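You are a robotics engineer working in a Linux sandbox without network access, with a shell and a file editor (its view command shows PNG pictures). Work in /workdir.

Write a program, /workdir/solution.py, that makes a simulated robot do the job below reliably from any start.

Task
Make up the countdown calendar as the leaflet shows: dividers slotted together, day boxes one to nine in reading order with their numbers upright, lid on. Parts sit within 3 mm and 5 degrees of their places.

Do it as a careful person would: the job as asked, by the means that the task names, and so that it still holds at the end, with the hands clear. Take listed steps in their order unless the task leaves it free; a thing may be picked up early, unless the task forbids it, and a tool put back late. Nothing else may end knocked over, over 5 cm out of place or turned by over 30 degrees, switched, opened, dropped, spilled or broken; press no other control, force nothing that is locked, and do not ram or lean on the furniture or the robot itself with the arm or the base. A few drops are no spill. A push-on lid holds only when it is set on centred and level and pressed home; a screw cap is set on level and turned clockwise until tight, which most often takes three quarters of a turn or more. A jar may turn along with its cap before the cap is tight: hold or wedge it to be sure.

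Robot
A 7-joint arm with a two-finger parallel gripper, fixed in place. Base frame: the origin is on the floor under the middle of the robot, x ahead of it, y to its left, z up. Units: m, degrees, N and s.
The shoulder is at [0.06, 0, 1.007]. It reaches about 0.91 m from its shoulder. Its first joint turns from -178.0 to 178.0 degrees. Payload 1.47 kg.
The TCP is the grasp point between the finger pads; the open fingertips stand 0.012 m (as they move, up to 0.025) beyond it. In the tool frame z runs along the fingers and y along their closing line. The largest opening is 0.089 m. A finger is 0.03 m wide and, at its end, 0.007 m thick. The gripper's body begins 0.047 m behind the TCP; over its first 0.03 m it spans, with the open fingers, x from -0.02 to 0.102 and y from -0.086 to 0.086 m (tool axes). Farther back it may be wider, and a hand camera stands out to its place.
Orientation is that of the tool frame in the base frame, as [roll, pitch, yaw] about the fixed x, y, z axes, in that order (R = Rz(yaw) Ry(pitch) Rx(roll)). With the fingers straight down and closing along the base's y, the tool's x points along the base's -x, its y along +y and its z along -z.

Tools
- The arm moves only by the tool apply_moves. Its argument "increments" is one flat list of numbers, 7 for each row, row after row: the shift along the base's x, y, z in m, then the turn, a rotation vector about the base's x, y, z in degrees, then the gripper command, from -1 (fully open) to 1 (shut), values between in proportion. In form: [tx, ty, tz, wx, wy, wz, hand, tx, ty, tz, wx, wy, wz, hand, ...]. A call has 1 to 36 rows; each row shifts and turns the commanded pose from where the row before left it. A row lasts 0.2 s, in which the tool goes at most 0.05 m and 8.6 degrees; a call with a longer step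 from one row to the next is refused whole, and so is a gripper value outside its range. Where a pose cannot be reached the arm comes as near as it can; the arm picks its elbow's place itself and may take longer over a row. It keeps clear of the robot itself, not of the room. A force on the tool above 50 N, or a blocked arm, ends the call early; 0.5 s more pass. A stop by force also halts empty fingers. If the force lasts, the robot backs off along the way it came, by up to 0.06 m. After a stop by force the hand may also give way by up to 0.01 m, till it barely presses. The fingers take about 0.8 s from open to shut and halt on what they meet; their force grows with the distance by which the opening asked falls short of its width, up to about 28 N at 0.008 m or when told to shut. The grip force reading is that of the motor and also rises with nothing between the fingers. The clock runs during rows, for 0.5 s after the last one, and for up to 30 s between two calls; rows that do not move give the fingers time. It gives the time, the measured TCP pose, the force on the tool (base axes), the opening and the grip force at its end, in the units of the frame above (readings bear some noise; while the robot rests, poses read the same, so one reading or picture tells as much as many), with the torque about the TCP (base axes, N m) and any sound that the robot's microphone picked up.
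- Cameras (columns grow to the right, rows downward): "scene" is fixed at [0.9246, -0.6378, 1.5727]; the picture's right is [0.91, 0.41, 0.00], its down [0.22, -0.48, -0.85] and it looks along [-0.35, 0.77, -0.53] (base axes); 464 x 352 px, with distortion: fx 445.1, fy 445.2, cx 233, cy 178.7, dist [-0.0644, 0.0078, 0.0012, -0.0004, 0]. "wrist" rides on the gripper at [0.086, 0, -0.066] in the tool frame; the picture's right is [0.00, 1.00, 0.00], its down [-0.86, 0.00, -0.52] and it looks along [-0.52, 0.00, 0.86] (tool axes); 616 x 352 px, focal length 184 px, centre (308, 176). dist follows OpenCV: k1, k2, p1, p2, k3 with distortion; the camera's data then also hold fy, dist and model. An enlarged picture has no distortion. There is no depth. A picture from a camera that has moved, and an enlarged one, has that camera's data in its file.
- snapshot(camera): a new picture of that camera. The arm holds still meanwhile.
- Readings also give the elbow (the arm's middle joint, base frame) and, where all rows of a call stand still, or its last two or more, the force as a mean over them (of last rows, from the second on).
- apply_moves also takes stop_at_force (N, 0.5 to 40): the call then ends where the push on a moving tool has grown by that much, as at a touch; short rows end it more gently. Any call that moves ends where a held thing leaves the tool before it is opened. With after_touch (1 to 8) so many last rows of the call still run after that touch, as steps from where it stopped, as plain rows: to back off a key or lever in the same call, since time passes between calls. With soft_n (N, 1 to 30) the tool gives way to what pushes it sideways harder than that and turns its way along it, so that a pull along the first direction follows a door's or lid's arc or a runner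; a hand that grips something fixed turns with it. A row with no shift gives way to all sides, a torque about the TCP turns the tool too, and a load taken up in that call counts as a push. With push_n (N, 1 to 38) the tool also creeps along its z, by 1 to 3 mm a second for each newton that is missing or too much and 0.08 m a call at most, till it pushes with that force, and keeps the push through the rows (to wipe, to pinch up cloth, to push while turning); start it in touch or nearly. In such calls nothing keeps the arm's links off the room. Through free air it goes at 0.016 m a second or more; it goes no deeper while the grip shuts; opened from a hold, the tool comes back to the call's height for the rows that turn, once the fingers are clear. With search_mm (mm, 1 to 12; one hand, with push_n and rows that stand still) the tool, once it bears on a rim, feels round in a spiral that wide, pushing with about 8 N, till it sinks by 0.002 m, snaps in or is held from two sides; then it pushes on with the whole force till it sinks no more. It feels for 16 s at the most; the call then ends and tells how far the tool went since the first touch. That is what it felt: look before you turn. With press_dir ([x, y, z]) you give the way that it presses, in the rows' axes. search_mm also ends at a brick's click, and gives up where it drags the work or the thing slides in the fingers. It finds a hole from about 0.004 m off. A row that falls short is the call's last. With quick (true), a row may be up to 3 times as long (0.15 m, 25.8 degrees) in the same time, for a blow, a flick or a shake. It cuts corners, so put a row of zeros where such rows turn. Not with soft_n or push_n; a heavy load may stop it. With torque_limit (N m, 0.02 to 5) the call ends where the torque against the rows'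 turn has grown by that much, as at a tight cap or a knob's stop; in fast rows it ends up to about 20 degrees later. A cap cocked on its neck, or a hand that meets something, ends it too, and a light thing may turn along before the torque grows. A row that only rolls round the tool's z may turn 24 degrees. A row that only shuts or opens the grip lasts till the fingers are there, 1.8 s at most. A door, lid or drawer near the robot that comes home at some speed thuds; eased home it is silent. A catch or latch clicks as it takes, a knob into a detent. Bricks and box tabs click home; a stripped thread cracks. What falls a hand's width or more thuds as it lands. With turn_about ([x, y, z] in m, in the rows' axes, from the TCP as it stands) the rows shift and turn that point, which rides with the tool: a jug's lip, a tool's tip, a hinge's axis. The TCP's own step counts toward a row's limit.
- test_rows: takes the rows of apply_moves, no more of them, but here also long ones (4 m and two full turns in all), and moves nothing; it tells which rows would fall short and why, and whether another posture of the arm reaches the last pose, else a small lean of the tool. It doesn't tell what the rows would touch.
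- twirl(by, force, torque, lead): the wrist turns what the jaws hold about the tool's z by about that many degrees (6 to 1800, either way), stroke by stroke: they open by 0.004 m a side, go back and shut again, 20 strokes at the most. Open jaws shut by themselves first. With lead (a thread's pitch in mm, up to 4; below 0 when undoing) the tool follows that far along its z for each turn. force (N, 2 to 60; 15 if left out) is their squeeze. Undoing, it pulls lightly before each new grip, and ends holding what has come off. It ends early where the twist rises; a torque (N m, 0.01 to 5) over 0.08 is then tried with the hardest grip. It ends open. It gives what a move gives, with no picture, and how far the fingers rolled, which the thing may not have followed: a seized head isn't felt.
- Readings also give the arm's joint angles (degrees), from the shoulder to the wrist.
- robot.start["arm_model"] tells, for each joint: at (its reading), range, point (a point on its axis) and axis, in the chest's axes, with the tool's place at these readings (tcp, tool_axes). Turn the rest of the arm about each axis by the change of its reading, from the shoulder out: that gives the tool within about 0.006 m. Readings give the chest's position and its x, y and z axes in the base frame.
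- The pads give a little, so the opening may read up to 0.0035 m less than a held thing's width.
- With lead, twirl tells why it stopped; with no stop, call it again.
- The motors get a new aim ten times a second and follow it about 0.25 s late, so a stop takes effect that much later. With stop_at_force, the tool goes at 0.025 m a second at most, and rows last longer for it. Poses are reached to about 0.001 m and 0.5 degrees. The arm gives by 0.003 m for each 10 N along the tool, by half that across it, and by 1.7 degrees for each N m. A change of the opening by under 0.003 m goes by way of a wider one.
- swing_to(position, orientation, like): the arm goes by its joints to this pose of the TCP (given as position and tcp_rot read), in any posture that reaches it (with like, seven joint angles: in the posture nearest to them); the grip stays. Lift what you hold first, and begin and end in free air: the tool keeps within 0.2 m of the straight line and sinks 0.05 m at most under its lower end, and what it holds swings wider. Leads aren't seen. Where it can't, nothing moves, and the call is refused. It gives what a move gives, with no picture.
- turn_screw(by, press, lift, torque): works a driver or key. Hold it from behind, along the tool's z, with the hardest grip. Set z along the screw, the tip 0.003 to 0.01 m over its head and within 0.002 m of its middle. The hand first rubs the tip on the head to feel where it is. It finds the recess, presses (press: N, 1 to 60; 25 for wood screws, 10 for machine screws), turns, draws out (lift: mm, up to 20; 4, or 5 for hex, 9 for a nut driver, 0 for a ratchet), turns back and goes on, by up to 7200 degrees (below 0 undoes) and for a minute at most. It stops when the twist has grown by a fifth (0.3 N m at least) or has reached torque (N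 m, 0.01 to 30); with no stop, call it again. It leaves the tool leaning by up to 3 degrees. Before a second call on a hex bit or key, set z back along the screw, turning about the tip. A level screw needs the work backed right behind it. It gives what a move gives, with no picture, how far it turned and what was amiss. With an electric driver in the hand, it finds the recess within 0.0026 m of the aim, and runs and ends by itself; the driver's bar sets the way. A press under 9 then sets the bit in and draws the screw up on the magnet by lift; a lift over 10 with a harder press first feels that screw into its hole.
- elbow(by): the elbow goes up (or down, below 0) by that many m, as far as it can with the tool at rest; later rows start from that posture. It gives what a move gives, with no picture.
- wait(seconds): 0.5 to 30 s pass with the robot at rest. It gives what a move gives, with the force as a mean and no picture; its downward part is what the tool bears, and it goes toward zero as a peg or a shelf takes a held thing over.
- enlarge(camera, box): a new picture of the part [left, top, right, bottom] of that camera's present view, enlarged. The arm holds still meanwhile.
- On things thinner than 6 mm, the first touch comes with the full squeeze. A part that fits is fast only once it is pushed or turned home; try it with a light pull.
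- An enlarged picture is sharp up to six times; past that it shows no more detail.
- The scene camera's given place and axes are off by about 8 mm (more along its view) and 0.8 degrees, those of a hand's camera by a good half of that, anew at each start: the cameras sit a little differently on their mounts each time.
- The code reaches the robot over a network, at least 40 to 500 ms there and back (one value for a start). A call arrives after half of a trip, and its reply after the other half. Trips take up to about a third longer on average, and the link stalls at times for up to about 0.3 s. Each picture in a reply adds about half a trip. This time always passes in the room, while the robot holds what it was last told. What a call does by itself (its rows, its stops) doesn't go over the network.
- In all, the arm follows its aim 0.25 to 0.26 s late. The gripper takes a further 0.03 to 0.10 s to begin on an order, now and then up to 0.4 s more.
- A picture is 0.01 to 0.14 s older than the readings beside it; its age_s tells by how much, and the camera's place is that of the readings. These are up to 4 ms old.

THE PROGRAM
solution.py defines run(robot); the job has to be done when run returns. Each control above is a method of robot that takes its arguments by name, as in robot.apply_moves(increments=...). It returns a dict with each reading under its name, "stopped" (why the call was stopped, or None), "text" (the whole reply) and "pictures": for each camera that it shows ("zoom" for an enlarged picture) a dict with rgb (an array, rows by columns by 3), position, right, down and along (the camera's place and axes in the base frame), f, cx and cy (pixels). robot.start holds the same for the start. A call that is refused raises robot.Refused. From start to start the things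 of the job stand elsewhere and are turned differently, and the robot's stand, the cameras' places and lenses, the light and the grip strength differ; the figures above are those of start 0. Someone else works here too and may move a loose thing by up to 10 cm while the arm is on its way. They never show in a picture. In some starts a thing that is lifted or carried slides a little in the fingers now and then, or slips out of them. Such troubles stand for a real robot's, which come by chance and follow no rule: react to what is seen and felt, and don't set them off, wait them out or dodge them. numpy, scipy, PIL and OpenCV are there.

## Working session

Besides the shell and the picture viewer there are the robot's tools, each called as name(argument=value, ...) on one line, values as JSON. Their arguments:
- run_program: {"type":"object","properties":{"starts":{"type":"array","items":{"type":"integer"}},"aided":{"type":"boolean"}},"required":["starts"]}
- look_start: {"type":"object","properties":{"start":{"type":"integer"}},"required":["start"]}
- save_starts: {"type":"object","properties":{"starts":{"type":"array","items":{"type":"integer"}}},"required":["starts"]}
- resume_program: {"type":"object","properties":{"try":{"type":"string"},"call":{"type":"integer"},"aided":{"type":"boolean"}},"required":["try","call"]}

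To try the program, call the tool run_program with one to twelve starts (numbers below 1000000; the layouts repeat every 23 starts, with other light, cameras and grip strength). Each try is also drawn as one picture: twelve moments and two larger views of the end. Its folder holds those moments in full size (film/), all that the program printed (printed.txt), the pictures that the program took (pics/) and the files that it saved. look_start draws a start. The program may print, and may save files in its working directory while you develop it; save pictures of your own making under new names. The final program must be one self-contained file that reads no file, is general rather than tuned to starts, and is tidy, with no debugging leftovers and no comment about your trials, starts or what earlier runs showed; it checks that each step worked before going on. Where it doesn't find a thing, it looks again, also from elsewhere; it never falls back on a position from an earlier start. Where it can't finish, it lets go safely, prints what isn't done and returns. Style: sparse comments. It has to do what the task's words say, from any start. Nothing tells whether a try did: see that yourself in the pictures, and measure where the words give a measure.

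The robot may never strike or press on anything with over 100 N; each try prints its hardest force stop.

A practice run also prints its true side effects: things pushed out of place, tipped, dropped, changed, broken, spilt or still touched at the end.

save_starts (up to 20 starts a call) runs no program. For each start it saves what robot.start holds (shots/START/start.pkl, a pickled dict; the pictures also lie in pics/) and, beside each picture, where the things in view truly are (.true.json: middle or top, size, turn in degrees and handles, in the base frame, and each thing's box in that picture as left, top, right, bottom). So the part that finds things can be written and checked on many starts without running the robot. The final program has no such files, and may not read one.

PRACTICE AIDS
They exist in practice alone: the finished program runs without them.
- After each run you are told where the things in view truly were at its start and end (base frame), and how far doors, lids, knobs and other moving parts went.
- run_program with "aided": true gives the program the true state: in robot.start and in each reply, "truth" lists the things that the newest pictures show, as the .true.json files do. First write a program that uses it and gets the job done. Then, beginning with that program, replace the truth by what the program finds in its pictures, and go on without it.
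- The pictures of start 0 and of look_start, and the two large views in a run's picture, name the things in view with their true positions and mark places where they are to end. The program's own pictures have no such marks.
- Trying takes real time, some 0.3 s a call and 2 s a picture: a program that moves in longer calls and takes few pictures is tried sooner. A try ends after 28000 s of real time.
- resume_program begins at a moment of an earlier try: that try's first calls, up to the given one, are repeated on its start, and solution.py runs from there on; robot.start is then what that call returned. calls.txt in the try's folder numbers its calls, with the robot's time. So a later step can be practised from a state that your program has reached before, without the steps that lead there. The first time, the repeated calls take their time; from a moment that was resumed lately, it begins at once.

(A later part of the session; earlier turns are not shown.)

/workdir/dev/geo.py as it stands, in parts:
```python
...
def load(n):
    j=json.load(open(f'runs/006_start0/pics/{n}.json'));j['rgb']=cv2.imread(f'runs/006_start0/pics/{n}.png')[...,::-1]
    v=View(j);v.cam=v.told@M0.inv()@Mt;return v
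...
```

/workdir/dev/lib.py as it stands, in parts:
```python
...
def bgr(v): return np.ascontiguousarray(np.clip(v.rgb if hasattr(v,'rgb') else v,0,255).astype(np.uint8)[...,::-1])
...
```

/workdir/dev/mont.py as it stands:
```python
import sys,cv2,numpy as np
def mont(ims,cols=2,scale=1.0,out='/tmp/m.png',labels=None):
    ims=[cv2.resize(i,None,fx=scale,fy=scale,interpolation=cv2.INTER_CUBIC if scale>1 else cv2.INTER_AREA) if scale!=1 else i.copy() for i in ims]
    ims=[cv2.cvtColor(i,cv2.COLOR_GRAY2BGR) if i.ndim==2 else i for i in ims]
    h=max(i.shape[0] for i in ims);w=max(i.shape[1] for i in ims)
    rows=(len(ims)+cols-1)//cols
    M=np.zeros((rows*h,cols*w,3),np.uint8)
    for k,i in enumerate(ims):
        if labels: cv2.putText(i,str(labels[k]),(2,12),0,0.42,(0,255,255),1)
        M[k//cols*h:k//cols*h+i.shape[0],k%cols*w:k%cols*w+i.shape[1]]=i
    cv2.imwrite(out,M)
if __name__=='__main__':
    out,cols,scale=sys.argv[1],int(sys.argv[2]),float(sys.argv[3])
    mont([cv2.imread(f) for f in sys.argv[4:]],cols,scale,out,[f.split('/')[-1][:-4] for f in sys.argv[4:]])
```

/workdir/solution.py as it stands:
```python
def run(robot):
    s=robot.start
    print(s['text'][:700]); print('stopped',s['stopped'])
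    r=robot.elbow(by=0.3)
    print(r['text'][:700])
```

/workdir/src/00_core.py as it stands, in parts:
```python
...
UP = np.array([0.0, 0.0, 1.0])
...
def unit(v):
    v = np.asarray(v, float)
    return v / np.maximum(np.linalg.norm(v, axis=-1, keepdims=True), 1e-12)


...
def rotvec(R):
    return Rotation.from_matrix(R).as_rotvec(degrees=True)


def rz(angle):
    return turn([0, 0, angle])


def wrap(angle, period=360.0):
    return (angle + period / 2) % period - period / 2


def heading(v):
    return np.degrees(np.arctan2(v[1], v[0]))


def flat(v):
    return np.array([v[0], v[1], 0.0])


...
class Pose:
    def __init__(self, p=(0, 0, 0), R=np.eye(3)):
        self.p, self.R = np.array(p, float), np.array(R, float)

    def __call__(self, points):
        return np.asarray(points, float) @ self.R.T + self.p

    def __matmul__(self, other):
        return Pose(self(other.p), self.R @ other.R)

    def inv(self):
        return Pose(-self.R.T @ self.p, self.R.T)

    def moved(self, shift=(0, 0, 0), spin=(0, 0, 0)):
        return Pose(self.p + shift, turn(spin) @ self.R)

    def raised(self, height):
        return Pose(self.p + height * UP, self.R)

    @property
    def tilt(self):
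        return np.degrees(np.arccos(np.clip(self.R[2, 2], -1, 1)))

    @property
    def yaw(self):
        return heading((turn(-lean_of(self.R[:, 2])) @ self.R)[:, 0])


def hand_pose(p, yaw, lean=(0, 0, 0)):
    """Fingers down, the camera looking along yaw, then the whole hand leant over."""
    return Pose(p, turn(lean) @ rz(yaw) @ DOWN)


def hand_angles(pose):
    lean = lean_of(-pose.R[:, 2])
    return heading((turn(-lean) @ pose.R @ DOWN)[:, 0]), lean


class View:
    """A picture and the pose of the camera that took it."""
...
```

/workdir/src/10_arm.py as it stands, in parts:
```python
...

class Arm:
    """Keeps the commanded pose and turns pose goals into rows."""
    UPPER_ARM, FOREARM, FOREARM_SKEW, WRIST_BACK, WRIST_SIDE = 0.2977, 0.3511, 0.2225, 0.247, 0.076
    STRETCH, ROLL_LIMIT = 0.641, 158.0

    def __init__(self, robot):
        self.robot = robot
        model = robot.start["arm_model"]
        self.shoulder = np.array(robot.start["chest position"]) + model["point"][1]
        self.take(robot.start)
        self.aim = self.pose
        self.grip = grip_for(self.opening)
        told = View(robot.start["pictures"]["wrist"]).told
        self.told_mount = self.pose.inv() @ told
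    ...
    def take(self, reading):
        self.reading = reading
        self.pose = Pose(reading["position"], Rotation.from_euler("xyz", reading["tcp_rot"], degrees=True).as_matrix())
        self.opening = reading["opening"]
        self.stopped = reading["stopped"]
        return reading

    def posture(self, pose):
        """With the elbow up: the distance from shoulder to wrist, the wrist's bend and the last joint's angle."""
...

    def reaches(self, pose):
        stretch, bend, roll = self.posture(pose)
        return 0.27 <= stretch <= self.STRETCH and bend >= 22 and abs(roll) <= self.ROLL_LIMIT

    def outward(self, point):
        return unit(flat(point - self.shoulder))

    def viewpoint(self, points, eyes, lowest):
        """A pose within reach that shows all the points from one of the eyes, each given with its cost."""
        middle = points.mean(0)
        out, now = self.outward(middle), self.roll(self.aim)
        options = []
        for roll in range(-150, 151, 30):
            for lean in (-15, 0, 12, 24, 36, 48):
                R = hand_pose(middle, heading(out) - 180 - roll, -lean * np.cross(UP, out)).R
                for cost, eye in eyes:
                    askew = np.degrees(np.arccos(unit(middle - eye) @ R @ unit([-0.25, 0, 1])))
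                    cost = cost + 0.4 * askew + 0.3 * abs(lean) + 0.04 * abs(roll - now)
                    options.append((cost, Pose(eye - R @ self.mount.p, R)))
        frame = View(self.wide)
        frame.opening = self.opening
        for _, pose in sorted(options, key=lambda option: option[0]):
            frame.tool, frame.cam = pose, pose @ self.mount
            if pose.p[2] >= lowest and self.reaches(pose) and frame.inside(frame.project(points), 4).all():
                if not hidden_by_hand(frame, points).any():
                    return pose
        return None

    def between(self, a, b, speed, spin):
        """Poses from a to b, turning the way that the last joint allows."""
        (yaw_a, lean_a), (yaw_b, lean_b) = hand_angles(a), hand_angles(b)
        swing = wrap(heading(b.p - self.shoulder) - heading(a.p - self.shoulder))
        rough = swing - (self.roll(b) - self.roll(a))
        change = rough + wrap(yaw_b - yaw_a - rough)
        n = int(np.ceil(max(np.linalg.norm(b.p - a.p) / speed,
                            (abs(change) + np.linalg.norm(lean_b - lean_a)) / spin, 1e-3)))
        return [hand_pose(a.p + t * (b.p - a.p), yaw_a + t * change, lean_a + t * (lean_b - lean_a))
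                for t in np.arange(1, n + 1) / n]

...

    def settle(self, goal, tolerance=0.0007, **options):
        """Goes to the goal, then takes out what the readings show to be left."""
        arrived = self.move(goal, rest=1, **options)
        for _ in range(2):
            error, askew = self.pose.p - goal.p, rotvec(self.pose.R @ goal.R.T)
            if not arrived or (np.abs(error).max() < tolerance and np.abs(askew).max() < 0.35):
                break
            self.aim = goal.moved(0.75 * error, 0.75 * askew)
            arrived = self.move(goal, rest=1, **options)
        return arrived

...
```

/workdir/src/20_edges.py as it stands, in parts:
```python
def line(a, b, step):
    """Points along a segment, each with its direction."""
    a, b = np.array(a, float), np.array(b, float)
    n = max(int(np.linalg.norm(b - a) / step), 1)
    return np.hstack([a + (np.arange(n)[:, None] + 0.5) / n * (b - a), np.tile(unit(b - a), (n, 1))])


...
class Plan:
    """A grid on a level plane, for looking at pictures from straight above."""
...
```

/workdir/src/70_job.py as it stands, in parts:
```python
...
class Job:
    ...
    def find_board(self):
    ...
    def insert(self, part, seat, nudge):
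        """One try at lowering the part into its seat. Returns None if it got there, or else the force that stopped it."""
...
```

View /tmp/m.png

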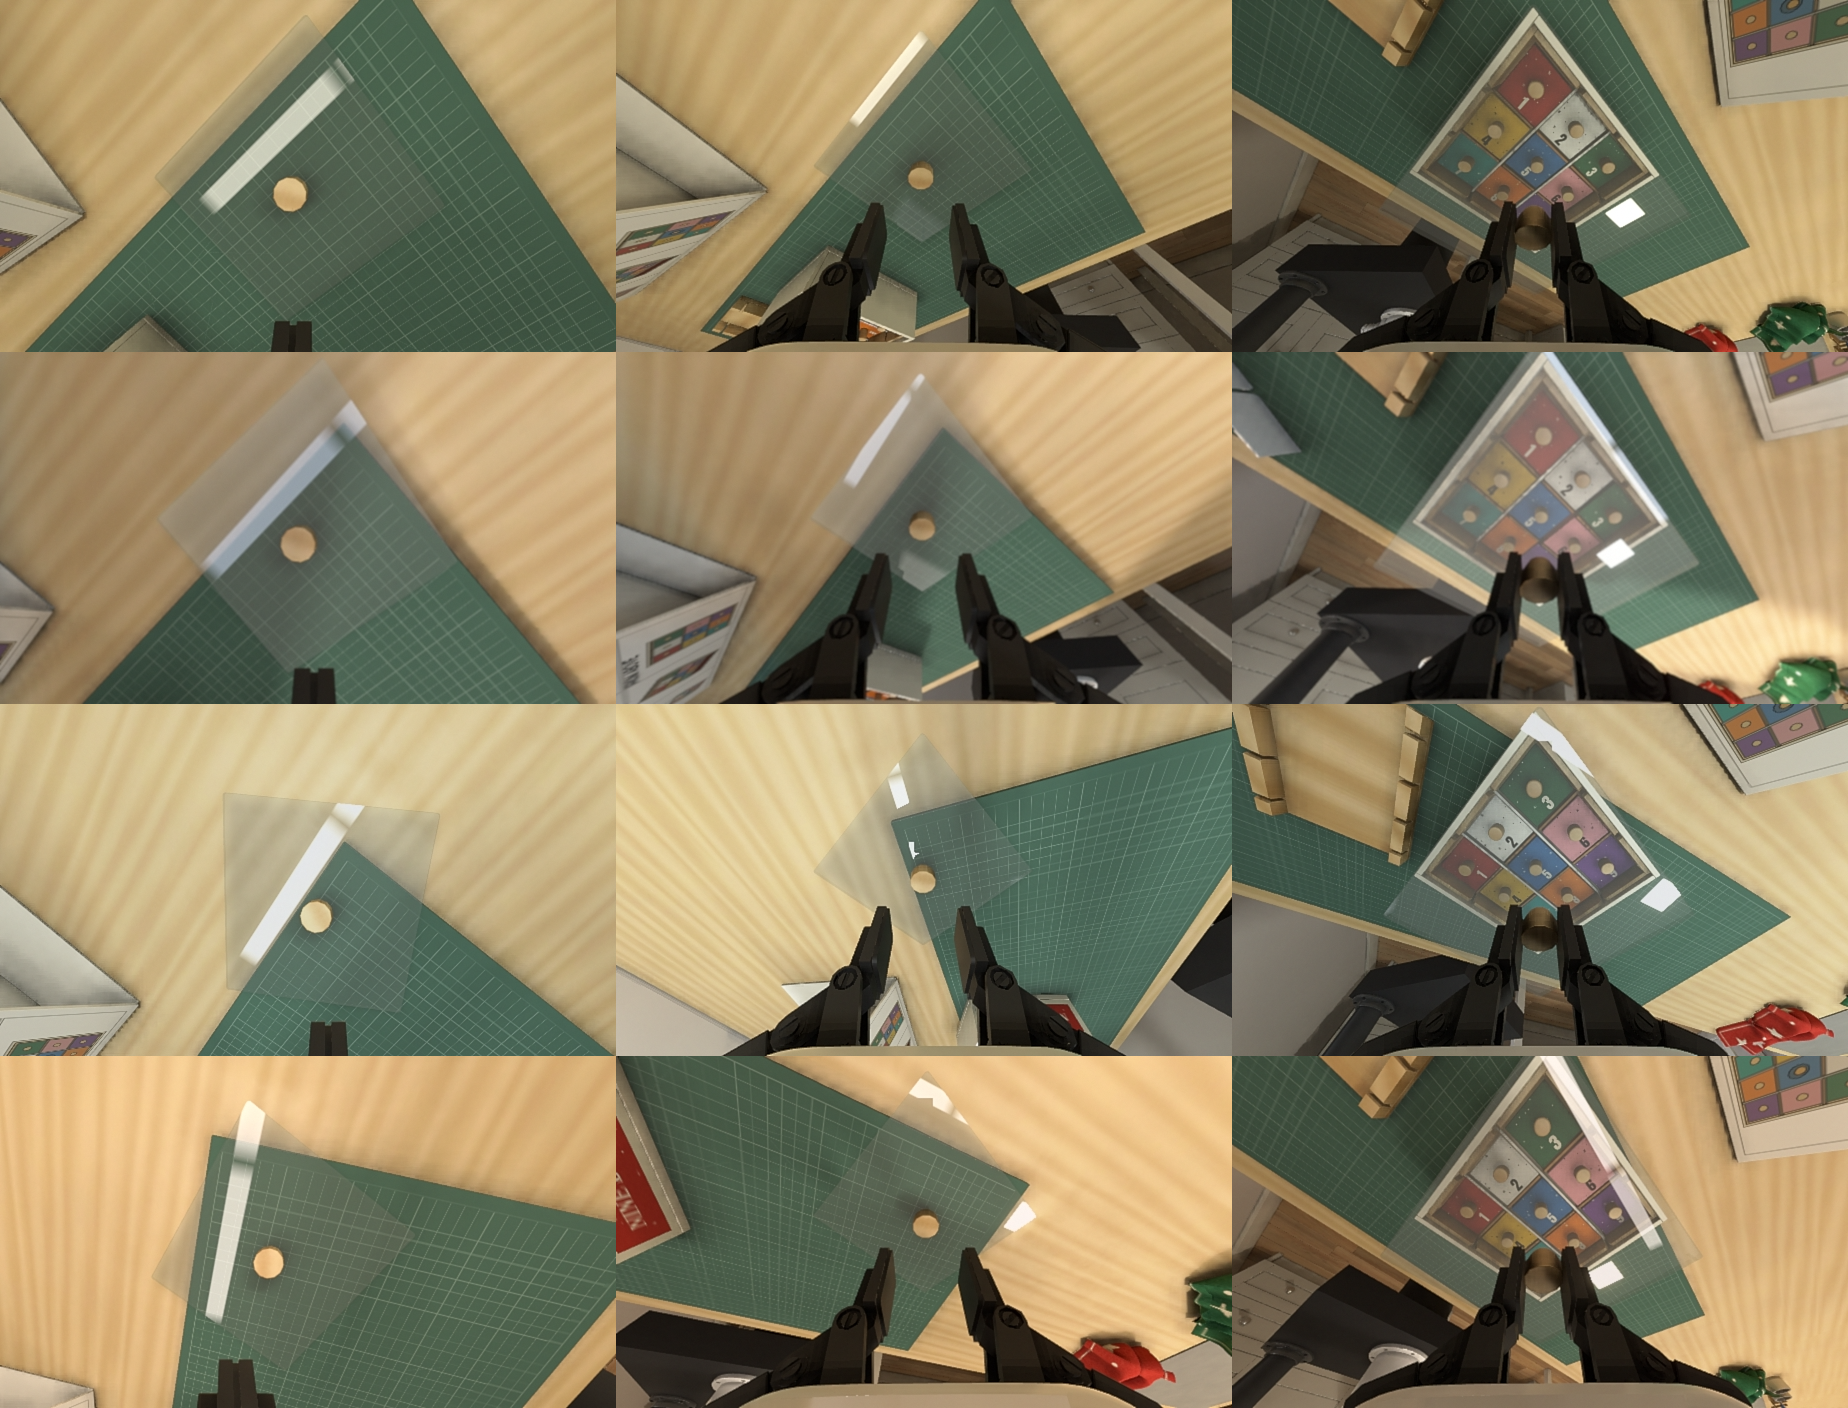

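```bash
cd /workdir && cp -r src /tmp/src_015 && python3 - <<'E'
import re
s=open('src/10_arm.py').read()
a=s.index("    def between(self")
b=s.index("    def settle(self")
s=s[:a]+'''    def path_to(self, goal, speed, spin):
        """Poses from the aim to the goal, round the shoulder and turning the way that the last joint allows."""
        (yaw, lean), (last_yaw, last_lean) = hand_angles(self.aim), hand_angles(goal)
        start, end = self.aim.p - self.shoulder, goal.p - self.shoulder
        swing = wrap(heading(end) - heading(start))
        rough = swing - (self.roll(goal) - self.present_roll) if abs(self.roll(goal)) < self.ROLL_LIMIT + 10 else 0
        change = rough + wrap(last_yaw - yaw - rough)
        # A lean that is the same at both ends turns with the hand, so that what it holds stays level.
        carry = change if np.linalg.norm(rz(change) @ lean - last_lean) < 6 else swing

        def poses(steps, bulge):
            return [hand_pose(self.shoulder + rz(t * swing) @ (start + t * (rz(-swing) @ end - start)
                                                               + bulge * np.sin(np.pi * t) * unit(flat(start))),
                              yaw + t * change, rz(t * carry) @ (lean + t * (rz(-carry) @ last_lean - lean)))
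                    for t in np.arange(steps + 1) / steps]

        bulges = (0, -0.03, 0.03, -0.06, 0.06, -0.1, 0.1, -0.15, 0.15) if abs(change - swing) > 20 else (0,)
        bulge = min(bulges, key=lambda bulge: sum(not self.reaches(pose, 180) for pose in poses(12, bulge)))
        shift, twist = np.abs([step(a, b) for a, b in pairs(poses(12, bulge))]).reshape(-1, 2, 3).transpose(1, 0, 2)
        rows = 12 * max(np.linalg.norm(shift, axis=1).max() / speed, np.linalg.norm(twist, axis=1).max() / spin)
        return poses(max(int(np.ceil(rows)), 1), bulge)

    def move(self, goal=None, speed=0.045, spin=8.0, grip=None, rest=0, **options):
        """Returns False if the move was stopped or fell short."""
        if grip is not None:
            self.grip = grip
        poses = [self.aim] if goal is None else self.path_to(goal, speed, spin)
        poses += [poses[-1]] * rest
        rows = [[*step(a, b), self.grip] for a, b in pairs(poses)]
        for i in range(0, len(rows), 36):
            self.take(self.robot.apply_moves(increments=np.ravel(rows[i:i + 36]).tolist(), **options))
            self.aim = poses[min(i + 36, len(rows))]
            if not self.stopped and not self.is_at(self.aim, 0.008, 4):
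                self.stopped = self.FELL_SHORT
            if self.stopped:
                self.aim = self.pose
                return False
        return True

    def is_at(self, goal, distance, angle):
        error = step(self.pose, goal)
        return np.linalg.norm(error[:3]) < distance and np.linalg.norm(error[3:]) < angle

    def swing(self, goal):
        """Goes to the goal by the joints, and arrives with the elbow up."""
        like = [heading(goal.p - self.shoulder), 0, 0, 105, 0, 75, self.roll(goal)]
        angles = Rotation.from_matrix(goal.R).as_euler("xyz", degrees=True)
        self.take(self.robot.swing_to(position=goal.p.tolist(), orientation=angles.tolist(), like=list(map(float, like))))
        self.aim = self.pose

    def raise_elbow(self):
        wrist = self.pose.p - self.WRIST_BACK * self.pose.R[:, 2]
        if abs((self.reading["elbow"] - self.shoulder) @ np.cross(UP, self.outward(wrist))) > 0.07:
            self.take(self.robot.elbow(by=0.3))

'''+s[b:]
s=s.replace('''    STRETCH, ROLL_LIMIT = 0.641, 158.0
''','''    STRETCH, ROLL_LIMIT = 0.641, 158.0
    FELL_SHORT = "the arm fell short"
''')
s=s.replace('''    def reaches(self, pose):
        stretch, bend, roll = self.posture(pose)
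        return 0.27 <= stretch <= self.STRETCH and bend >= 22 and abs(roll) <= self.ROLL_LIMIT
''','''    @property
    def present_roll(self):
        joint = self.reading["joint angles"][6]
        return joint + wrap(self.roll(self.aim) - joint)

    def reaches(self, pose, roll_limit=ROLL_LIMIT):
        stretch, bend, roll = self.posture(pose)
        return 0.27 <= stretch <= self.STRETCH and bend >= 22 and abs(roll) <= roll_limit
''')
s=s.replace("out, now = self.outward(middle), self.roll(self.aim)","out, now = self.outward(middle), self.present_roll")
s=s.replace('''class Arm:
''','''def step(a, b):
    """The shift and the turn from one pose to another."""
    return np.r_[b.p - a.p, rotvec(b.R @ a.R.T)]


def pairs(items):
    return zip(items, items[1:])


class Arm:
''')
s=s.replace('''        shift, twist = np.abs([step(a, b) for a, b in pairs(poses(12, bulge))]).reshape(-1, 2, 3).transpose(1, 0, 2)
        rows = 12 * max(np.linalg.norm(shift, axis=1).max() / speed, np.linalg.norm(twist, axis=1).max() / spin)
''','''        longest = np.linalg.norm([step(a, b).reshape(2, 3) for a, b in pairs(poses(12, bulge))], axis=2).max(0)
        rows = 12 * max(longest / [speed, spin])
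''')
open('src/10_arm.py','w').write(s)
E
cat > /tmp/mt.py <<'E'

def run(robot):
    arm=Arm(robot); rng=np.random.default_rng(int(abs(robot.start['position'][0])*1e4))
    out=open('log.txt','w'); bad=0; el=0; worst=0; n=0
    lean_local=None
    while n<60:
        h=rng.uniform(-15,105); r=rng.uniform(0.3,0.8); p=flat(arm.shoulder)+r*rz(h)[:,0]+rng.uniform(1.0,1.08)*UP
        yaw=rng.uniform(-180,180)
        if n%2==0:
            L=rng.choice([0,0,12,24,36]); g=hand_pose(p,yaw,-L*np.cross(UP,rz(h+rng.uniform(-60,60))[:,0]))
        else:
            y0,l0=hand_angles(arm.aim); g=hand_pose(p,yaw,rz(yaw-y0)@l0)
        if not arm.reaches(g) or not arm.reaches(g.raised(0.0)): continue
        n+=1; r0=arm.present_roll
        ok=arm.move(g,rest=1)
        j=np.round(arm.reading['joint angles'])
        e=step(arm.pose,g)
        txt='out of reach' in arm.reading['text']
        if not ok or txt:
            bad+=1
            print(n,'FAIL',arm.stopped,txt,'roll %.0f->%.0f'%(r0,arm.roll(g)),j,np.round(e[:3]*1e3),np.round(e[3:]),np.round(arm.posture(g),2),file=out)
            try:
                arm.swing(g); e=step(arm.pose,g)
                print('   swing',np.round(arm.reading['joint angles']),np.round(e[:3]*1e3,1),np.round(e[3:],1),arm.stopped,file=out)
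                arm.move(g,rest=1); e=step(arm.pose,g)
                print('   then',np.round(e[:3]*1e3,1),np.round(e[3:],1),file=out)
            except robot.Refused as x: print('   refused',str(x)[:200],file=out)
        else:
            worst=max(worst,np.linalg.norm(e[:3]))
        c=arm.reading['clock']; j0=np.round(arm.reading['joint angles']); arm.raise_elbow()
        if arm.reading['clock']!=c:
            el+=1; e=step(arm.pose,g); print(n,'elbow',j0,np.round(arm.reading['joint angles']),'model roll %.0f'%arm.roll(g),np.round(e[:3]*1e3,1),file=out)
    print('bad',bad,'elbow',el,'worst',worst)
E
cat src/00_core.py src/10_arm.py /tmp/mt.py > solution.py
```

```text
(no output)
```

run_program(starts=[5,27], aided=true)

```text
start 5: the program ran to its end; ended at 261 s after 72 calls; force stops 0; side effects: none; picture: runs/018_start5/film.png
truly, at the start (base frame, m): calendar case middle [0.463, 0.279, 0.779], turned -45.0 degrees; divider middle [0.329, 0.449, 0.771], turned -45.0 degrees; divider middle [0.385, 0.506, 0.771], turned -45.0 degrees; divider middle [0.301, 0.421, 0.771], turned -45.0 degrees; divider middle [0.357, 0.477, 0.771], turned -45.0 degrees; day box middle [0.542, -0.011, 0.77], turned -28.0 degrees; day box middle [0.423, 0.641, 0.762], turned 46.0 degrees; day box middle [0.613, 0.23, 0.77], turned 21.0 degrees; day box middle [0.086, 0.464, 0.769], turned -18.0 degrees; day box middle [0.626, -0.086, 0.77], turned -14.0 degrees; day box middle [0.489, 0.097, 0.77], turned 160.0 degrees; day box middle [0.33, 0.213, 0.77], turned -67.0 degrees; day box middle [0.376, 0.133, 0.77], turned -121.0 degrees; day box middle [0.204, 0.335, 0.77], turned 70.0 degrees; calendar lid middle [0.742, 0.139, 0.76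], turned 34.0 degrees
truly, at the end (base frame, m): calendar case middle [0.463, 0.279, 0.779], turned -45.0 degrees; day box middle [0.542, -0.011, 0.77], turned -28.0 degrees; day box middle [0.613, 0.23, 0.77], turned 21.0 degrees; day box middle [0.086, 0.464, 0.769], turned -18.0 degrees; day box middle [0.626, -0.086, 0.77], turned -14.0 degrees; day box middle [0.489, 0.097, 0.77], turned 160.0 degrees; day box middle [0.33, 0.213, 0.77], turned -67.0 degrees; day box middle [0.376, 0.133, 0.77], turned -121.0 degrees; day box middle [0.204, 0.335, 0.77], turned 70.0 degrees; calendar lid middle [0.742, 0.139, 0.76], turned 34.0 degrees; project board middle [0.449, 0.265, 0.744], turned -45.0 degrees
bad 0 elbow 10 worst 0.00570072679242931

start 27: the program ran to its end; ended at 289 s after 80 calls; force stops 12, the hardest at 64 N; side effects: none; picture: runs/018_start27/film.png
truly, at the start (base frame, m): calendar case middle [0.525, 0.07, 0.779], turned -90.0 degrees; divider middle [0.55, 0.285, 0.771], turned -90.0 degrees; divider middle [0.63, 0.285, 0.771], turned -90.0 degrees; divider middle [0.51, 0.285, 0.771], turned -90.0 degrees; divider middle [0.59, 0.285, 0.771], turned -90.0 degrees; day box middle [0.332, -0.241, 0.768], turned 52.0 degrees; day box middle [0.339, 0.439, 0.77], turned -37.0 degrees; day box middle [0.679, -0.002, 0.768], turned -159.0 degrees; day box middle [0.387, -0.099, 0.77], turned 65.0 degrees; day box middle [0.328, 0.038, 0.768], turned 14.0 degrees; day box middle [0.648, -0.127, 0.77], turned 70.0 degrees; day box middle [0.372, 0.279, 0.77], turned -12.0 degrees; day box middle [0.426, -0.274, 0.77], turned -8.0 degrees; day box middle [0.449, 0.445, 0.77], turned 91.0 degrees; calendar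 lid middle [0.568, -0.271, 0.76], turned -26.0 degrees; project board middle [0.505, 0.07, 0.744], turned -90.0 degrees
truly, at the end (base frame, m): calendar case middle [0.525, 0.07, 0.779], turned -90.0 degrees; divider middle [0.55, 0.285, 0.771], turned -90.0 degrees; divider middle [0.63, 0.285, 0.771], turned -90.0 degrees; divider middle [0.51, 0.285, 0.771], turned -90.0 degrees; divider middle [0.59, 0.285, 0.771], turned -90.0 degrees; day box middle [0.332, -0.241, 0.768], turned 52.0 degrees; day box middle [0.339, 0.439, 0.77], turned -37.0 degrees; day box middle [0.679, -0.002, 0.768], turned -159.0 degrees; day box middle [0.387, -0.099, 0.77], turned 65.0 degrees; day box middle [0.328, 0.038, 0.768], turned 14.0 degrees; day box middle [0.648, -0.127, 0.77], turned 70.0 degrees; day box middle [0.372, 0.279, 0.77], turned -12.0 degrees; day box middle [0.426, -0.274, 0.77], turned -8.0 degrees; day box middle [0.449, 0.445, 0.77], turned 91.0 degrees; calendar lid middle [0.568, -0.271, 0.76], turned -26.0 degrees
bad 4 elbow 10 worst 0.006152019984236745
```

```bash
cd /workdir && cat runs/018_start5/log.txt runs/018_start27/log.txt | tr -s ' ' | cut -c1-260
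```

```text
4 elbow [104. -40. -23. 144. -14. 63. -82.] [ 98. -39. -19. 144. -10. 63. -85.] model roll -98 [ 0.4 -0.1 -0.7]
7 elbow [ 19. -30. -28. 149. -14. 23. -51.] [ 11. -29. -19. 150. -3. 22. -59.] model roll -73 [-0.3 0.5 1.7]
8 elbow [ 0. -19. 78. 111. -18. 76. 49.] [ 4. -14. 77. 111. -22. 77. 53.] model roll 62 [0.8 0.8 1.5]
9 elbow [-11. -32. 27. 151. 9. 24. 88.] [ -2. -30. 17. 151. -4. 23. 97.] model roll 110 [0.8 1.1 1.3]
18 elbow [ 32. -39. 39. 135. 12. 82. 62.] [ 68. -29. 12. 135. -5. 80. 80.] model roll 85 [0.6 0.1 1. ]
28 elbow [ 78. -53. 22. 153. -12. 54. -10.] [ 95. -49. 8. 152. -27. 59. 3.] model roll 9 [ 1. -1.4 1.1]
29 elbow [ 48. -33. 30. 142. -5. 54. 128.] [ 58. -31. 22. 142. -11. 55. 134.] model roll 144 [0.2 0.5 0.9]
55 elbow [112. -48. -20. 137. -15. 77. 138.] [106. -46. -16. 138. -11. 76. 134.] model roll 119 [-0.5 -1.1 -3.1]
56 elbow [116. -69. -57. 95. -68. 129. -66.] [ 80. -14. -74. 101. -24. 90. -98.] model roll -109 [-0.7 -1. -2.9]
57 elbow [100. 44. -67. 75. 21. 55. 1.] [ 82. 30. -33. 76. -11. 53. 18.] model roll 28 [-1.1 -0.2 -4.2]
6 elbow [ 84. 18. -67. 102. 55. 73. -92.] [ 78. 14. -59. 103. 52. 70. -90.] model roll -83 [ 0.7 1. -0.7]
8 elbow [ 97. -42. -74. 102. -40. 92. -82.] [ 72. -9. -72. 104. -9. 79. -106.] model roll -113 [-0.8 0.1 0.3]
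9 elbow [ 42. 43. -81. 79. 65. 87. 134.] [ 24. 23. -42. 81. 37. 70. 145.] model roll 154 [-1.6 0.1 1.3]
15 elbow [ 55. -44. 38. 142. 27. 65. 110.] [ 80. -35. 18. 143. 9. 59. 125.] model roll 137 [0.1 2.4 0.2]
19 elbow [ 62. -26. -32. 143. -2. 25. -72.] [ 53. -24. -23. 143. 8. 25. -79.] model roll -92 [-1.9 1. 2.6]
21 elbow [ 40. -52. 29. 147. 48. 83. 52.] [ 64. -45. 14. 149. 35. 71. 64.] model roll 75 [-2.6 2.8 4.9]
25 FAIL stopped in row 10: the force on the tool passed its limit at 50 N (the readings are from after the stop); the commanded pose is now the measured one False roll -45->-121 [ 46. 38. 17. 71. -6. 40. -107.] [21. 20. -3.] [ 2. -5. 4.] [ 0.61 37.98 -121. ]
 swing [ 48. 37. 13. 73. -1. 35. -114.] [14.5 17.1 -1.5] [-0.7 -2.4 1.6] the force on the tool passed its limit at 50 N (the readings are from after the stop); the commanded pose is now the measured one
 then [ 9.5 16.2 -2.2] [-1.3 -0.2 -0.5]
26 elbow [ 94. -24. -32. 131. 25. 67. 163.] [ 82. -22. -22. 131. 30. 69. 159.] model roll 152 [ 0.2 -0.9 -0.8]
30 elbow [ 23. -41. 45. 142. -5. 53. -54.] [ 56. -29. 18. 141. -30. 60. -34.] model roll -27 [ 1.4 -0.7 -1.4]
33 FAIL stopped in row 13: the force on the tool passed its limit at 55 N (the readings are from after the stop); the commanded pose is now the measured one False roll 19->-20 [ 53. 28. 32. 75. -12. 77. 4.] [-308. 41. -21.] [-3. -4. 45.] [ 0.63 87.96 -20. ]
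 swing [55. 26. 27. 78. -8. 72. 2.] [-308.3 36.6 -19.3] [-5.7 -5.1 45.1] the force on the tool passed its limit at 59 N (the readings are from after the stop); the commanded pose is now the measured one
 then [-299.4 33.5 -16.9] [-7.2 -5.7 43.1]
38 elbow [ 53. -28. 26. 137. -12. 77. -50.] [ 66. -26. 15. 136. -17. 78. -45.] model roll -39 [-1.9 -0.1 0.3]
50 FAIL stopped in row 25: the force on the tool passed its limit at 50 N (the readings are from after the stop); the commanded pose is now the measured one False roll 115->86 [63. 30. 3. 69. 18. 63. 90.] [-176. 48. 9.] [-1. -1. 20.] [ 0.62 70.28 85.84]
 swing [63. 29. 3. 71. 18. 62. 89.] [-168.8 47.5 9. ] [-1.4 -0.9 19. ] the force on the tool passed its limit at 50 N (the readings are from after the stop); the commanded pose is now the measured one
 then [-161.8 48.4 7.2] [-1. -0.6 18.2]
58 elbow [ 5. -25. 31. 125. 12. 76. 6.] [ 19. -22. 19. 126. 7. 75. 11.] model roll 18 [-0.2 0.5 3.6]
59 FAIL stopped in row 15: the force on the tool passed its limit at 61 N (the readings are from after the stop); the commanded pose is now the measured one False roll 18->-8 [ 49. 22. 43. 92. -32. 60. 14.] [-248. 110. -3.] [-1. -9. 30.] [ 0.64 70.72 -7.66]
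 swing [ 51. 19. 39. 97. -28. 51. 12.] [-247.7 104.3 -0.6] [ -5.1 -11.3 27.7] the force on the tool passed its limit at 64 N (the readings are from after the stop); the commanded pose is now the measured one
 then [-245.7 102.4 1.8] [-4.1 -9.9 26.5]
```

View /workdir/runs/018_start27/film.png

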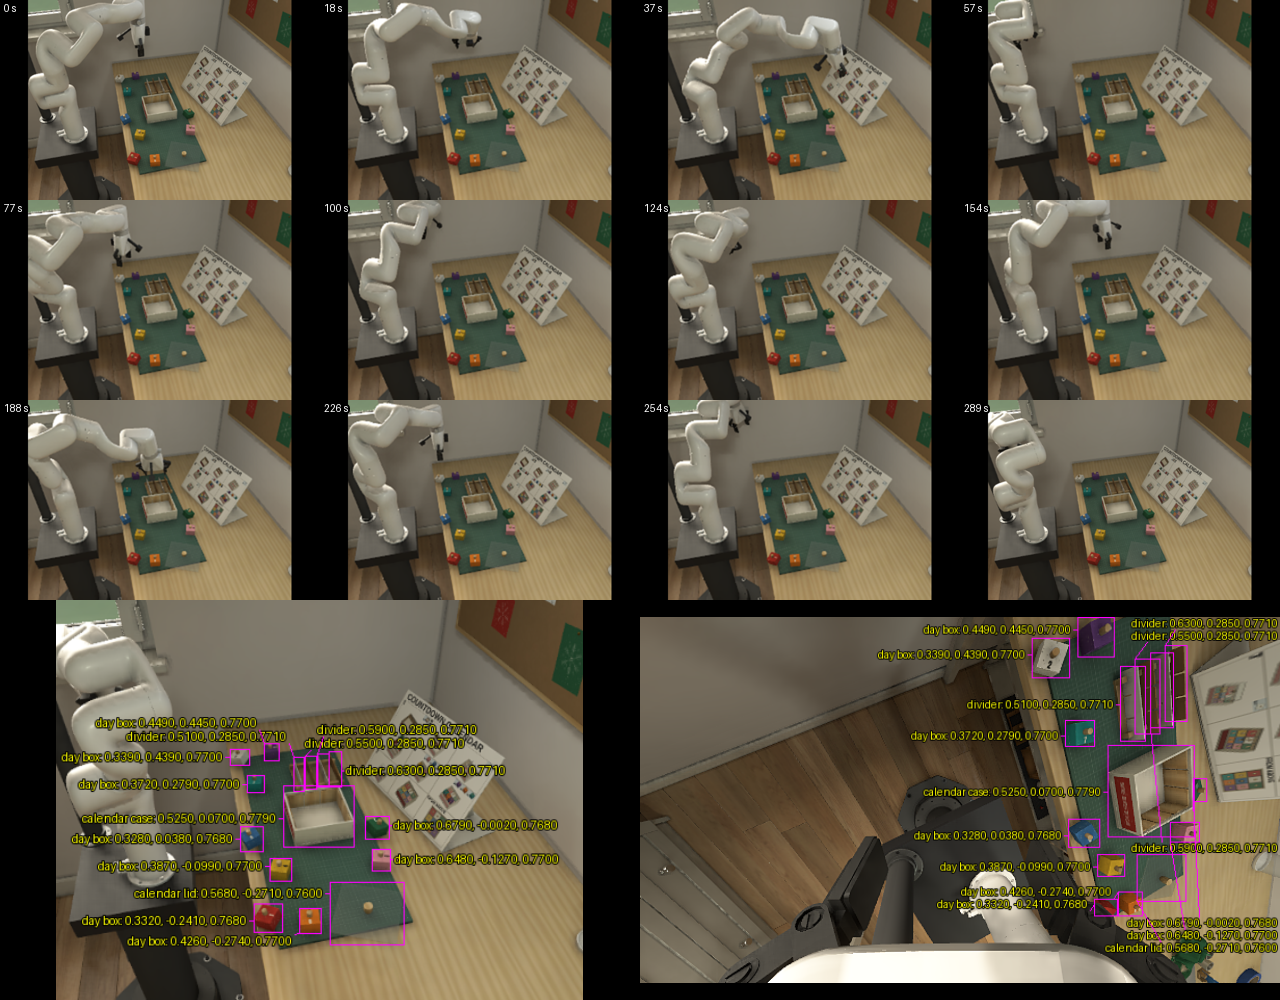

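```bash
cd /workdir && cat > /tmp/a.py <<'E'
import sys;sys.path.insert(0,'dev')
from lib import *
ims=[]
for s in range(24):
    d=pickle.load(open(f'shots/{s}/start.pkl','rb'))
    T=json.load(open(glob.glob(f'shots/{s}/pics/*scene.true.json')[0]))
    T=T if isinstance(T,list) else T.get('things',T)
    b=[t for t in T if 'board' in t['name']][0]
    B=Pose([*b['centre'][:2],0.74],rz(b['yaw']))
    v=View(d['pictures']['scene'])
    pl=Plan(B,0.9,0.5,0.005)
    im,ok=pl.of(v); im=bgr(im*ok[...,None])[::-1].copy()
    for x in (-0.8,-0.7,-0.6,-0.5,0.5,0.6,0.7): cv2.line(im,(int(180+x/0.005),90),(int(180+x/0.005),110),(0,0,255),1)
    ims.append(im)
mont(ims,4,labels=range(24))
E
python3 /tmp/a.py
```

```text
Traceback (most recent call last):
  File "/tmp/a.py", line 8, in <module>
    b=[t for t in T if 'board' in t['name']][0]
      ~~~~~~~~~~~~~~~~~~~~~~~~~~~~~~~~~~~~~~^^^
IndexError: list index out of range
```

View /tmp/m.png

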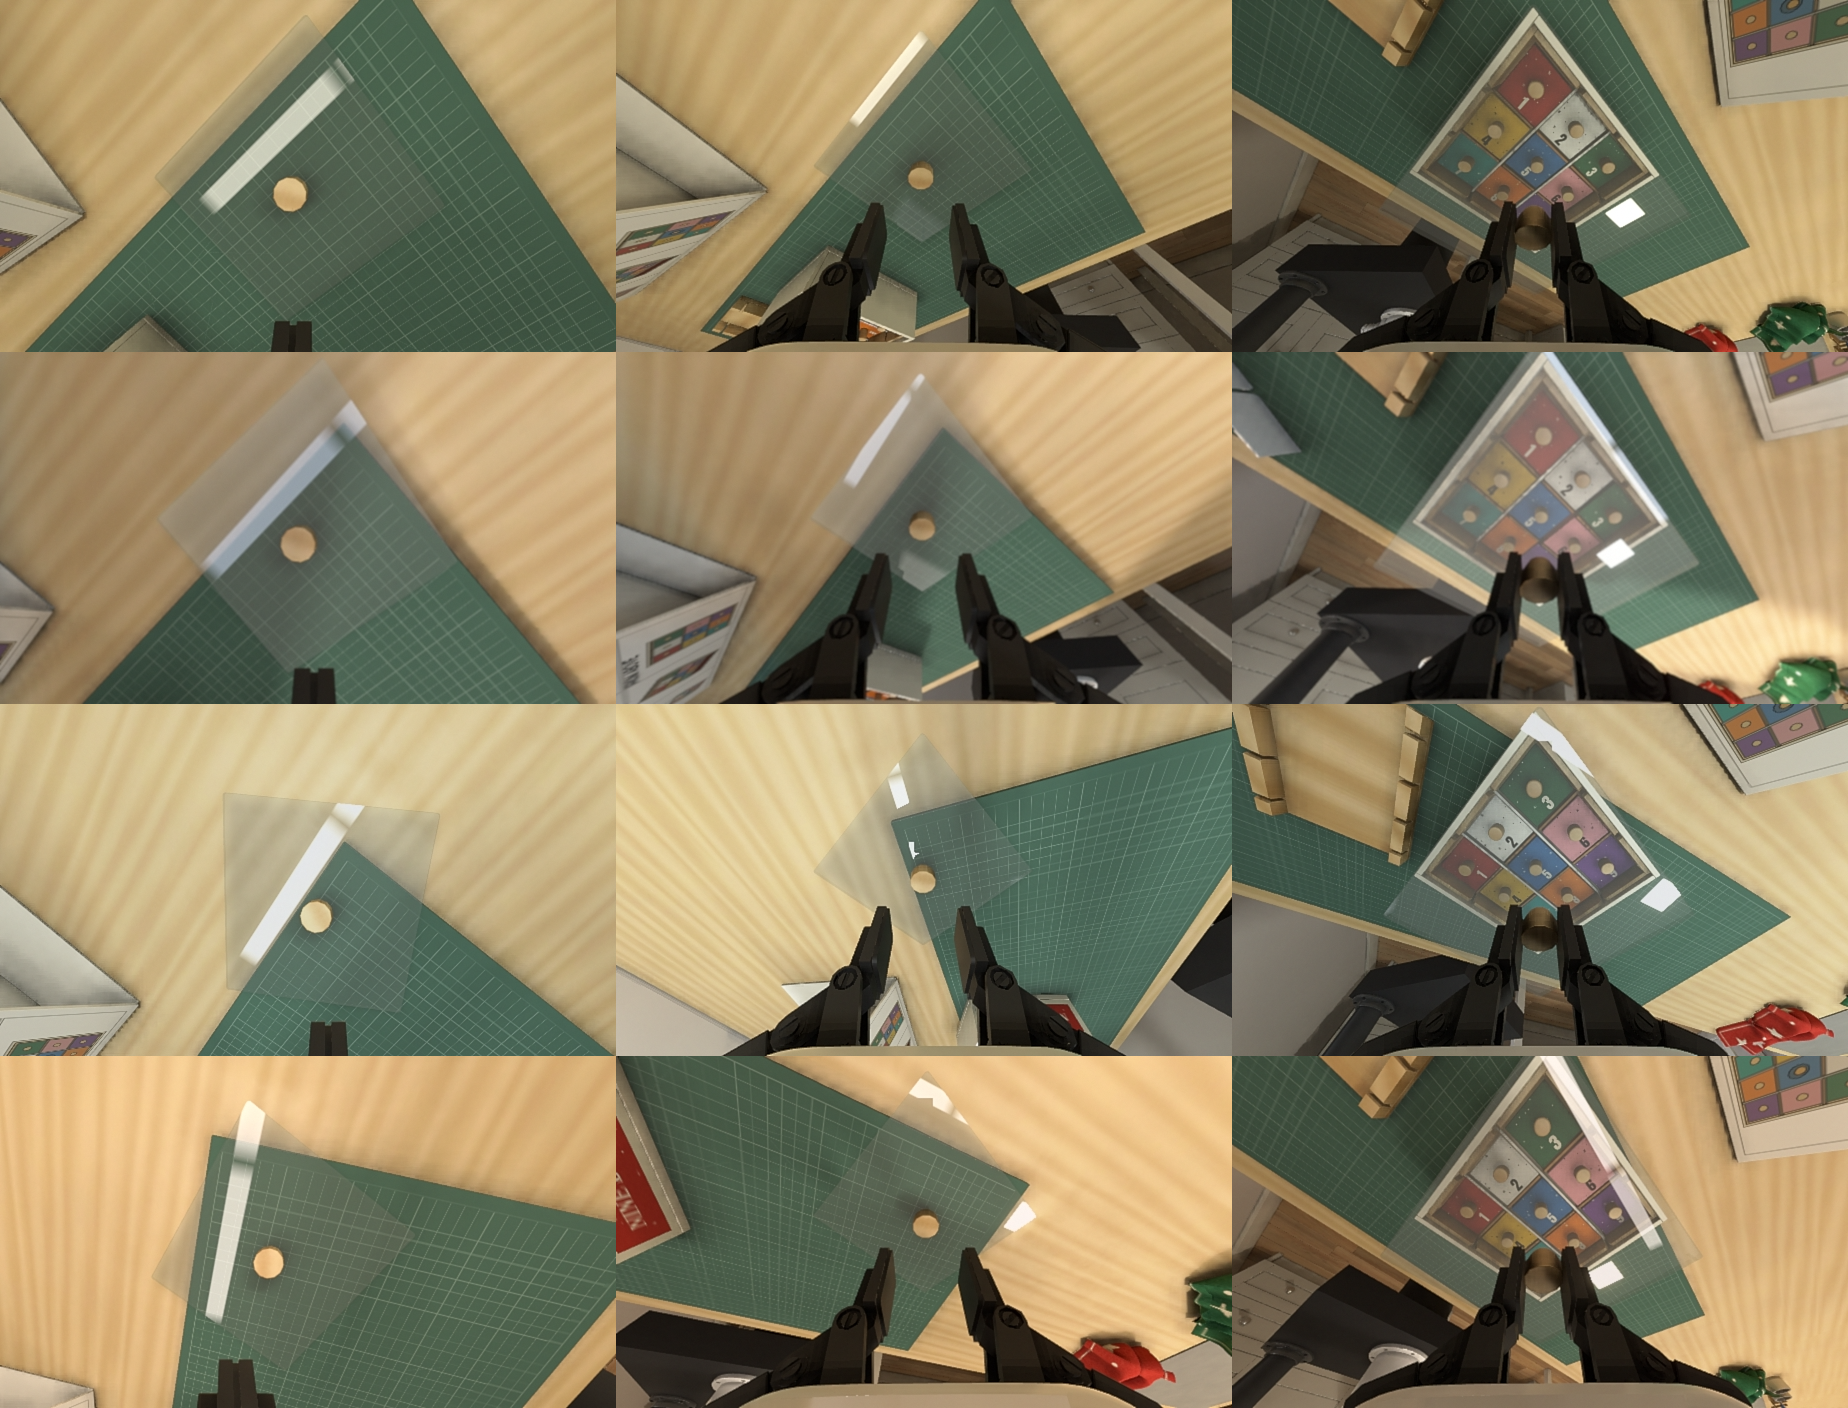

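```bash
cd /workdir && cat > /tmp/a.py <<'E'
import sys;sys.path.insert(0,'dev')
from lib import *
ims=[]
for s in range(24):
    d=pickle.load(open(f'shots/{s}/start.pkl','rb'))
    v=View(d['pictures']['scene'])
    B,_=find_board([v],0.748,np.array([.06,0,1.007]))
    pl=Plan(B.raised(-0.008),0.9,0.5,0.005)
    im,ok=pl.of(v); im=bgr(im*ok[...,None])[::-1].copy()
    for x in (-0.8,-0.7,-0.6,-0.5,0.5,0.6,0.7): cv2.line(im,(int(180+x/0.005),90),(int(180+x/0.005),110),(0,0,255),1)
    ims.append(im)
mont(ims,4,labels=range(24))
E
python3 /tmp/a.py && echo ok
```

```text
ok
```

View /tmp/m.png

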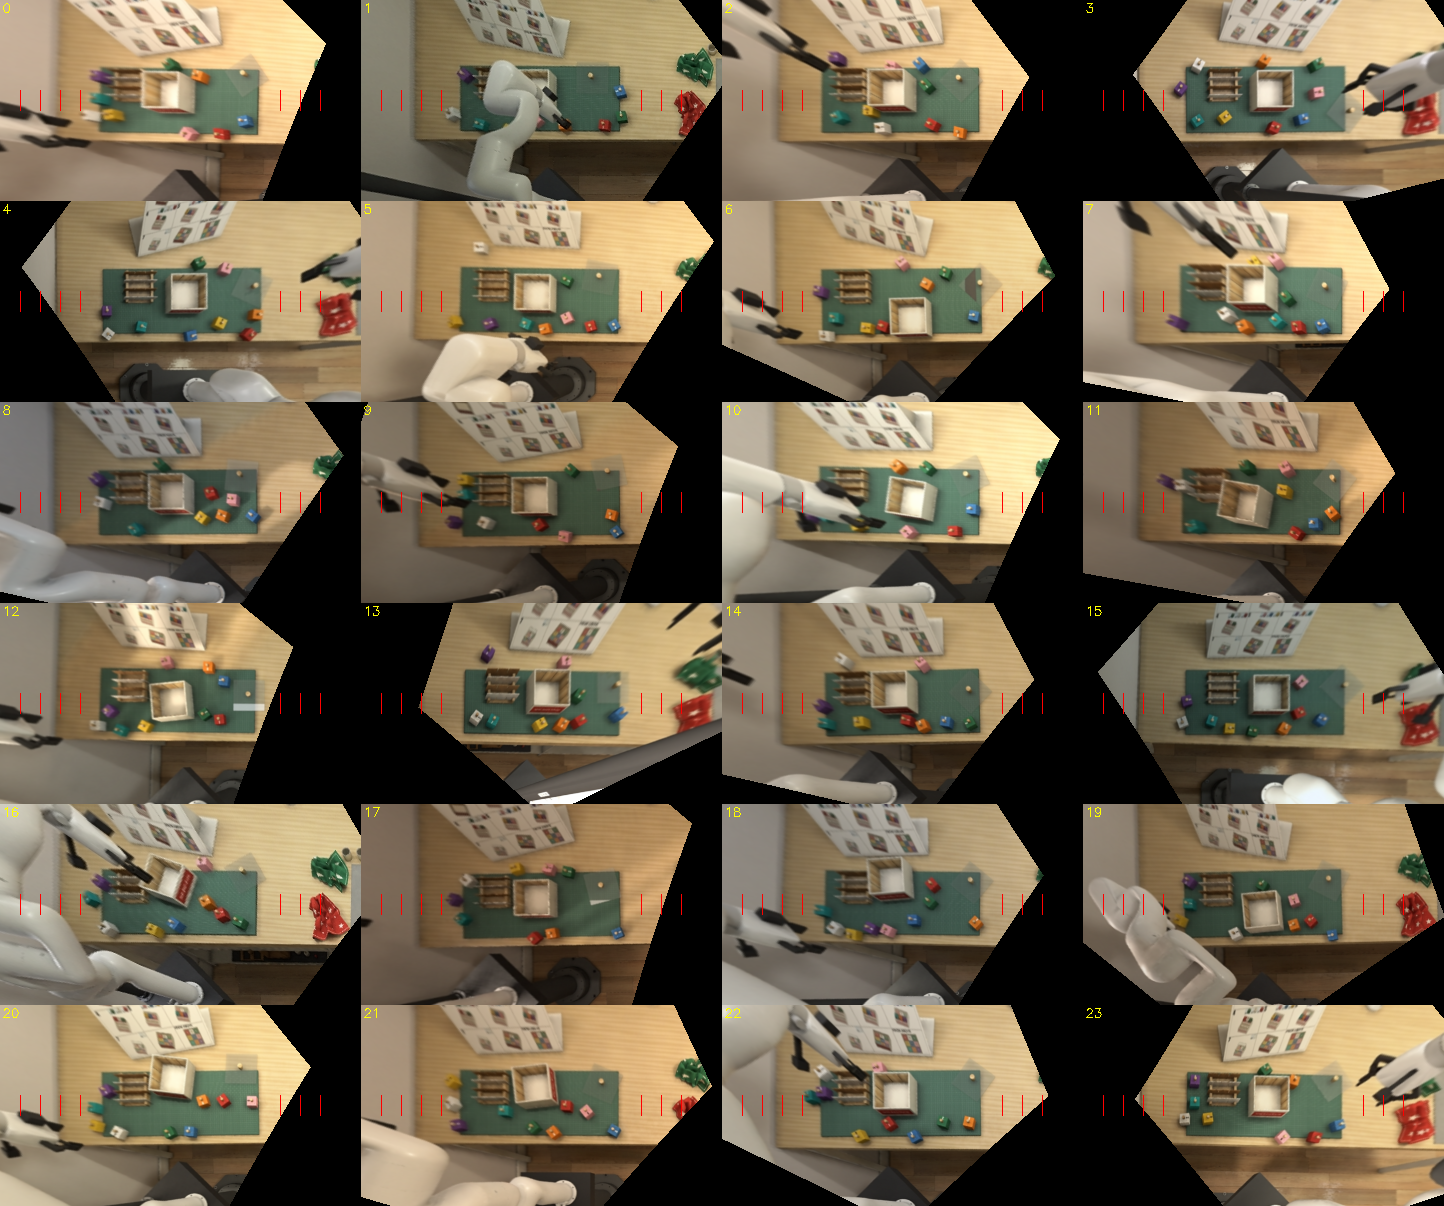

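```bash
cd /workdir && grep -h -B3 -A6 '!!' runs/015_start*/log.txt | cut -c1-230 | head -60; grep -h '~~' runs/015_start*/log.txt | cut -c1-150 | sort | uniq -c | sort -rn | head
```

```text
  choose_grasp P(0.0 2.0 27.3 y0.0 t0.0)
  confirm P(498.8 117.3 779.2 y-131.6 t0.4) ERR [-0.2 0.2 -0.6] yaw -0.6 tilt 0.4/0 sup 0.88 0.79 V83
 pick P(0.7 2.0 27.8 y0.0 t0.0) open 12.8
   !! 505 stopped in row 7: the held thing left the tool; the commanded pose is now the measured one open 0.0001
  sight RAISED Setback('the day box 5 slipped out of the fingers')
  locate P(489.2 135.8 780.4 y-138.7 t0.2) ERR [0.2 -0.2 0.6] yaw -0.7 tilt 0.2/0 sup 0.53 V85
  choose_grasp P(0.0 2.0 27.3 y0.0 t0.0)
  confirm P(489.2 135.8 779.9 y-138.9 t0.5) ERR [0.3 -0.1 0.1] yaw -0.9 tilt 0.5/0 sup 0.84 0.76 V86
 pick P(1.3 2.0 26.5 y-0.1 t0.1) open 13
  in_hand change [-0.6 0.2 1.4] [0.3 0.4 -5.5] ERR [0.2 -0.2 -1.5] yaw 0.7 tilt 0.6/0 sup 0.83 0.86 V88
--
  choose_grasp P(0.0 0.0 11.5 y0.0 t0.0)
  confirm P(455.2 435.2 787.8 y-45.0 t0.0) ERR [-0.8 0.2 -0.2] yaw -0.0 tilt 0.0/0 sup 0.99 0.99 V17
  pick RAISED Setback('the brown divider slipped out of the fingers')
   !! 77 stopped in row 1: the held thing left the tool; the commanded pose is now the measured one open 0
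    find_rack RAISED Setback('a move was stopped: stopped in row 1: the held thing left the tool; the commanded pose is now the measured one')
   find_rack P(412.8 392.2 787.8 y-45.0 t0.0) (grey None grey brown)
  locate P(455.2 434.6 787.8 y-45.0 t0.0) ERR [0.2 -0.4 -0.2] yaw -0.0 tilt 0.0/0 sup 0.99 V18
  choose_grasp P(0.0 0.0 11.5 y0.0 t0.0)
  confirm P(455.4 435.0 787.8 y-45.2 t0.0) ERR [0.4 -0.0 -0.2] yaw -0.2 tilt 0.0/0 sup 0.97 0.97 V19
 pick P(-1.4 0.0 10.8 y0.0 t0.1) open 2
```

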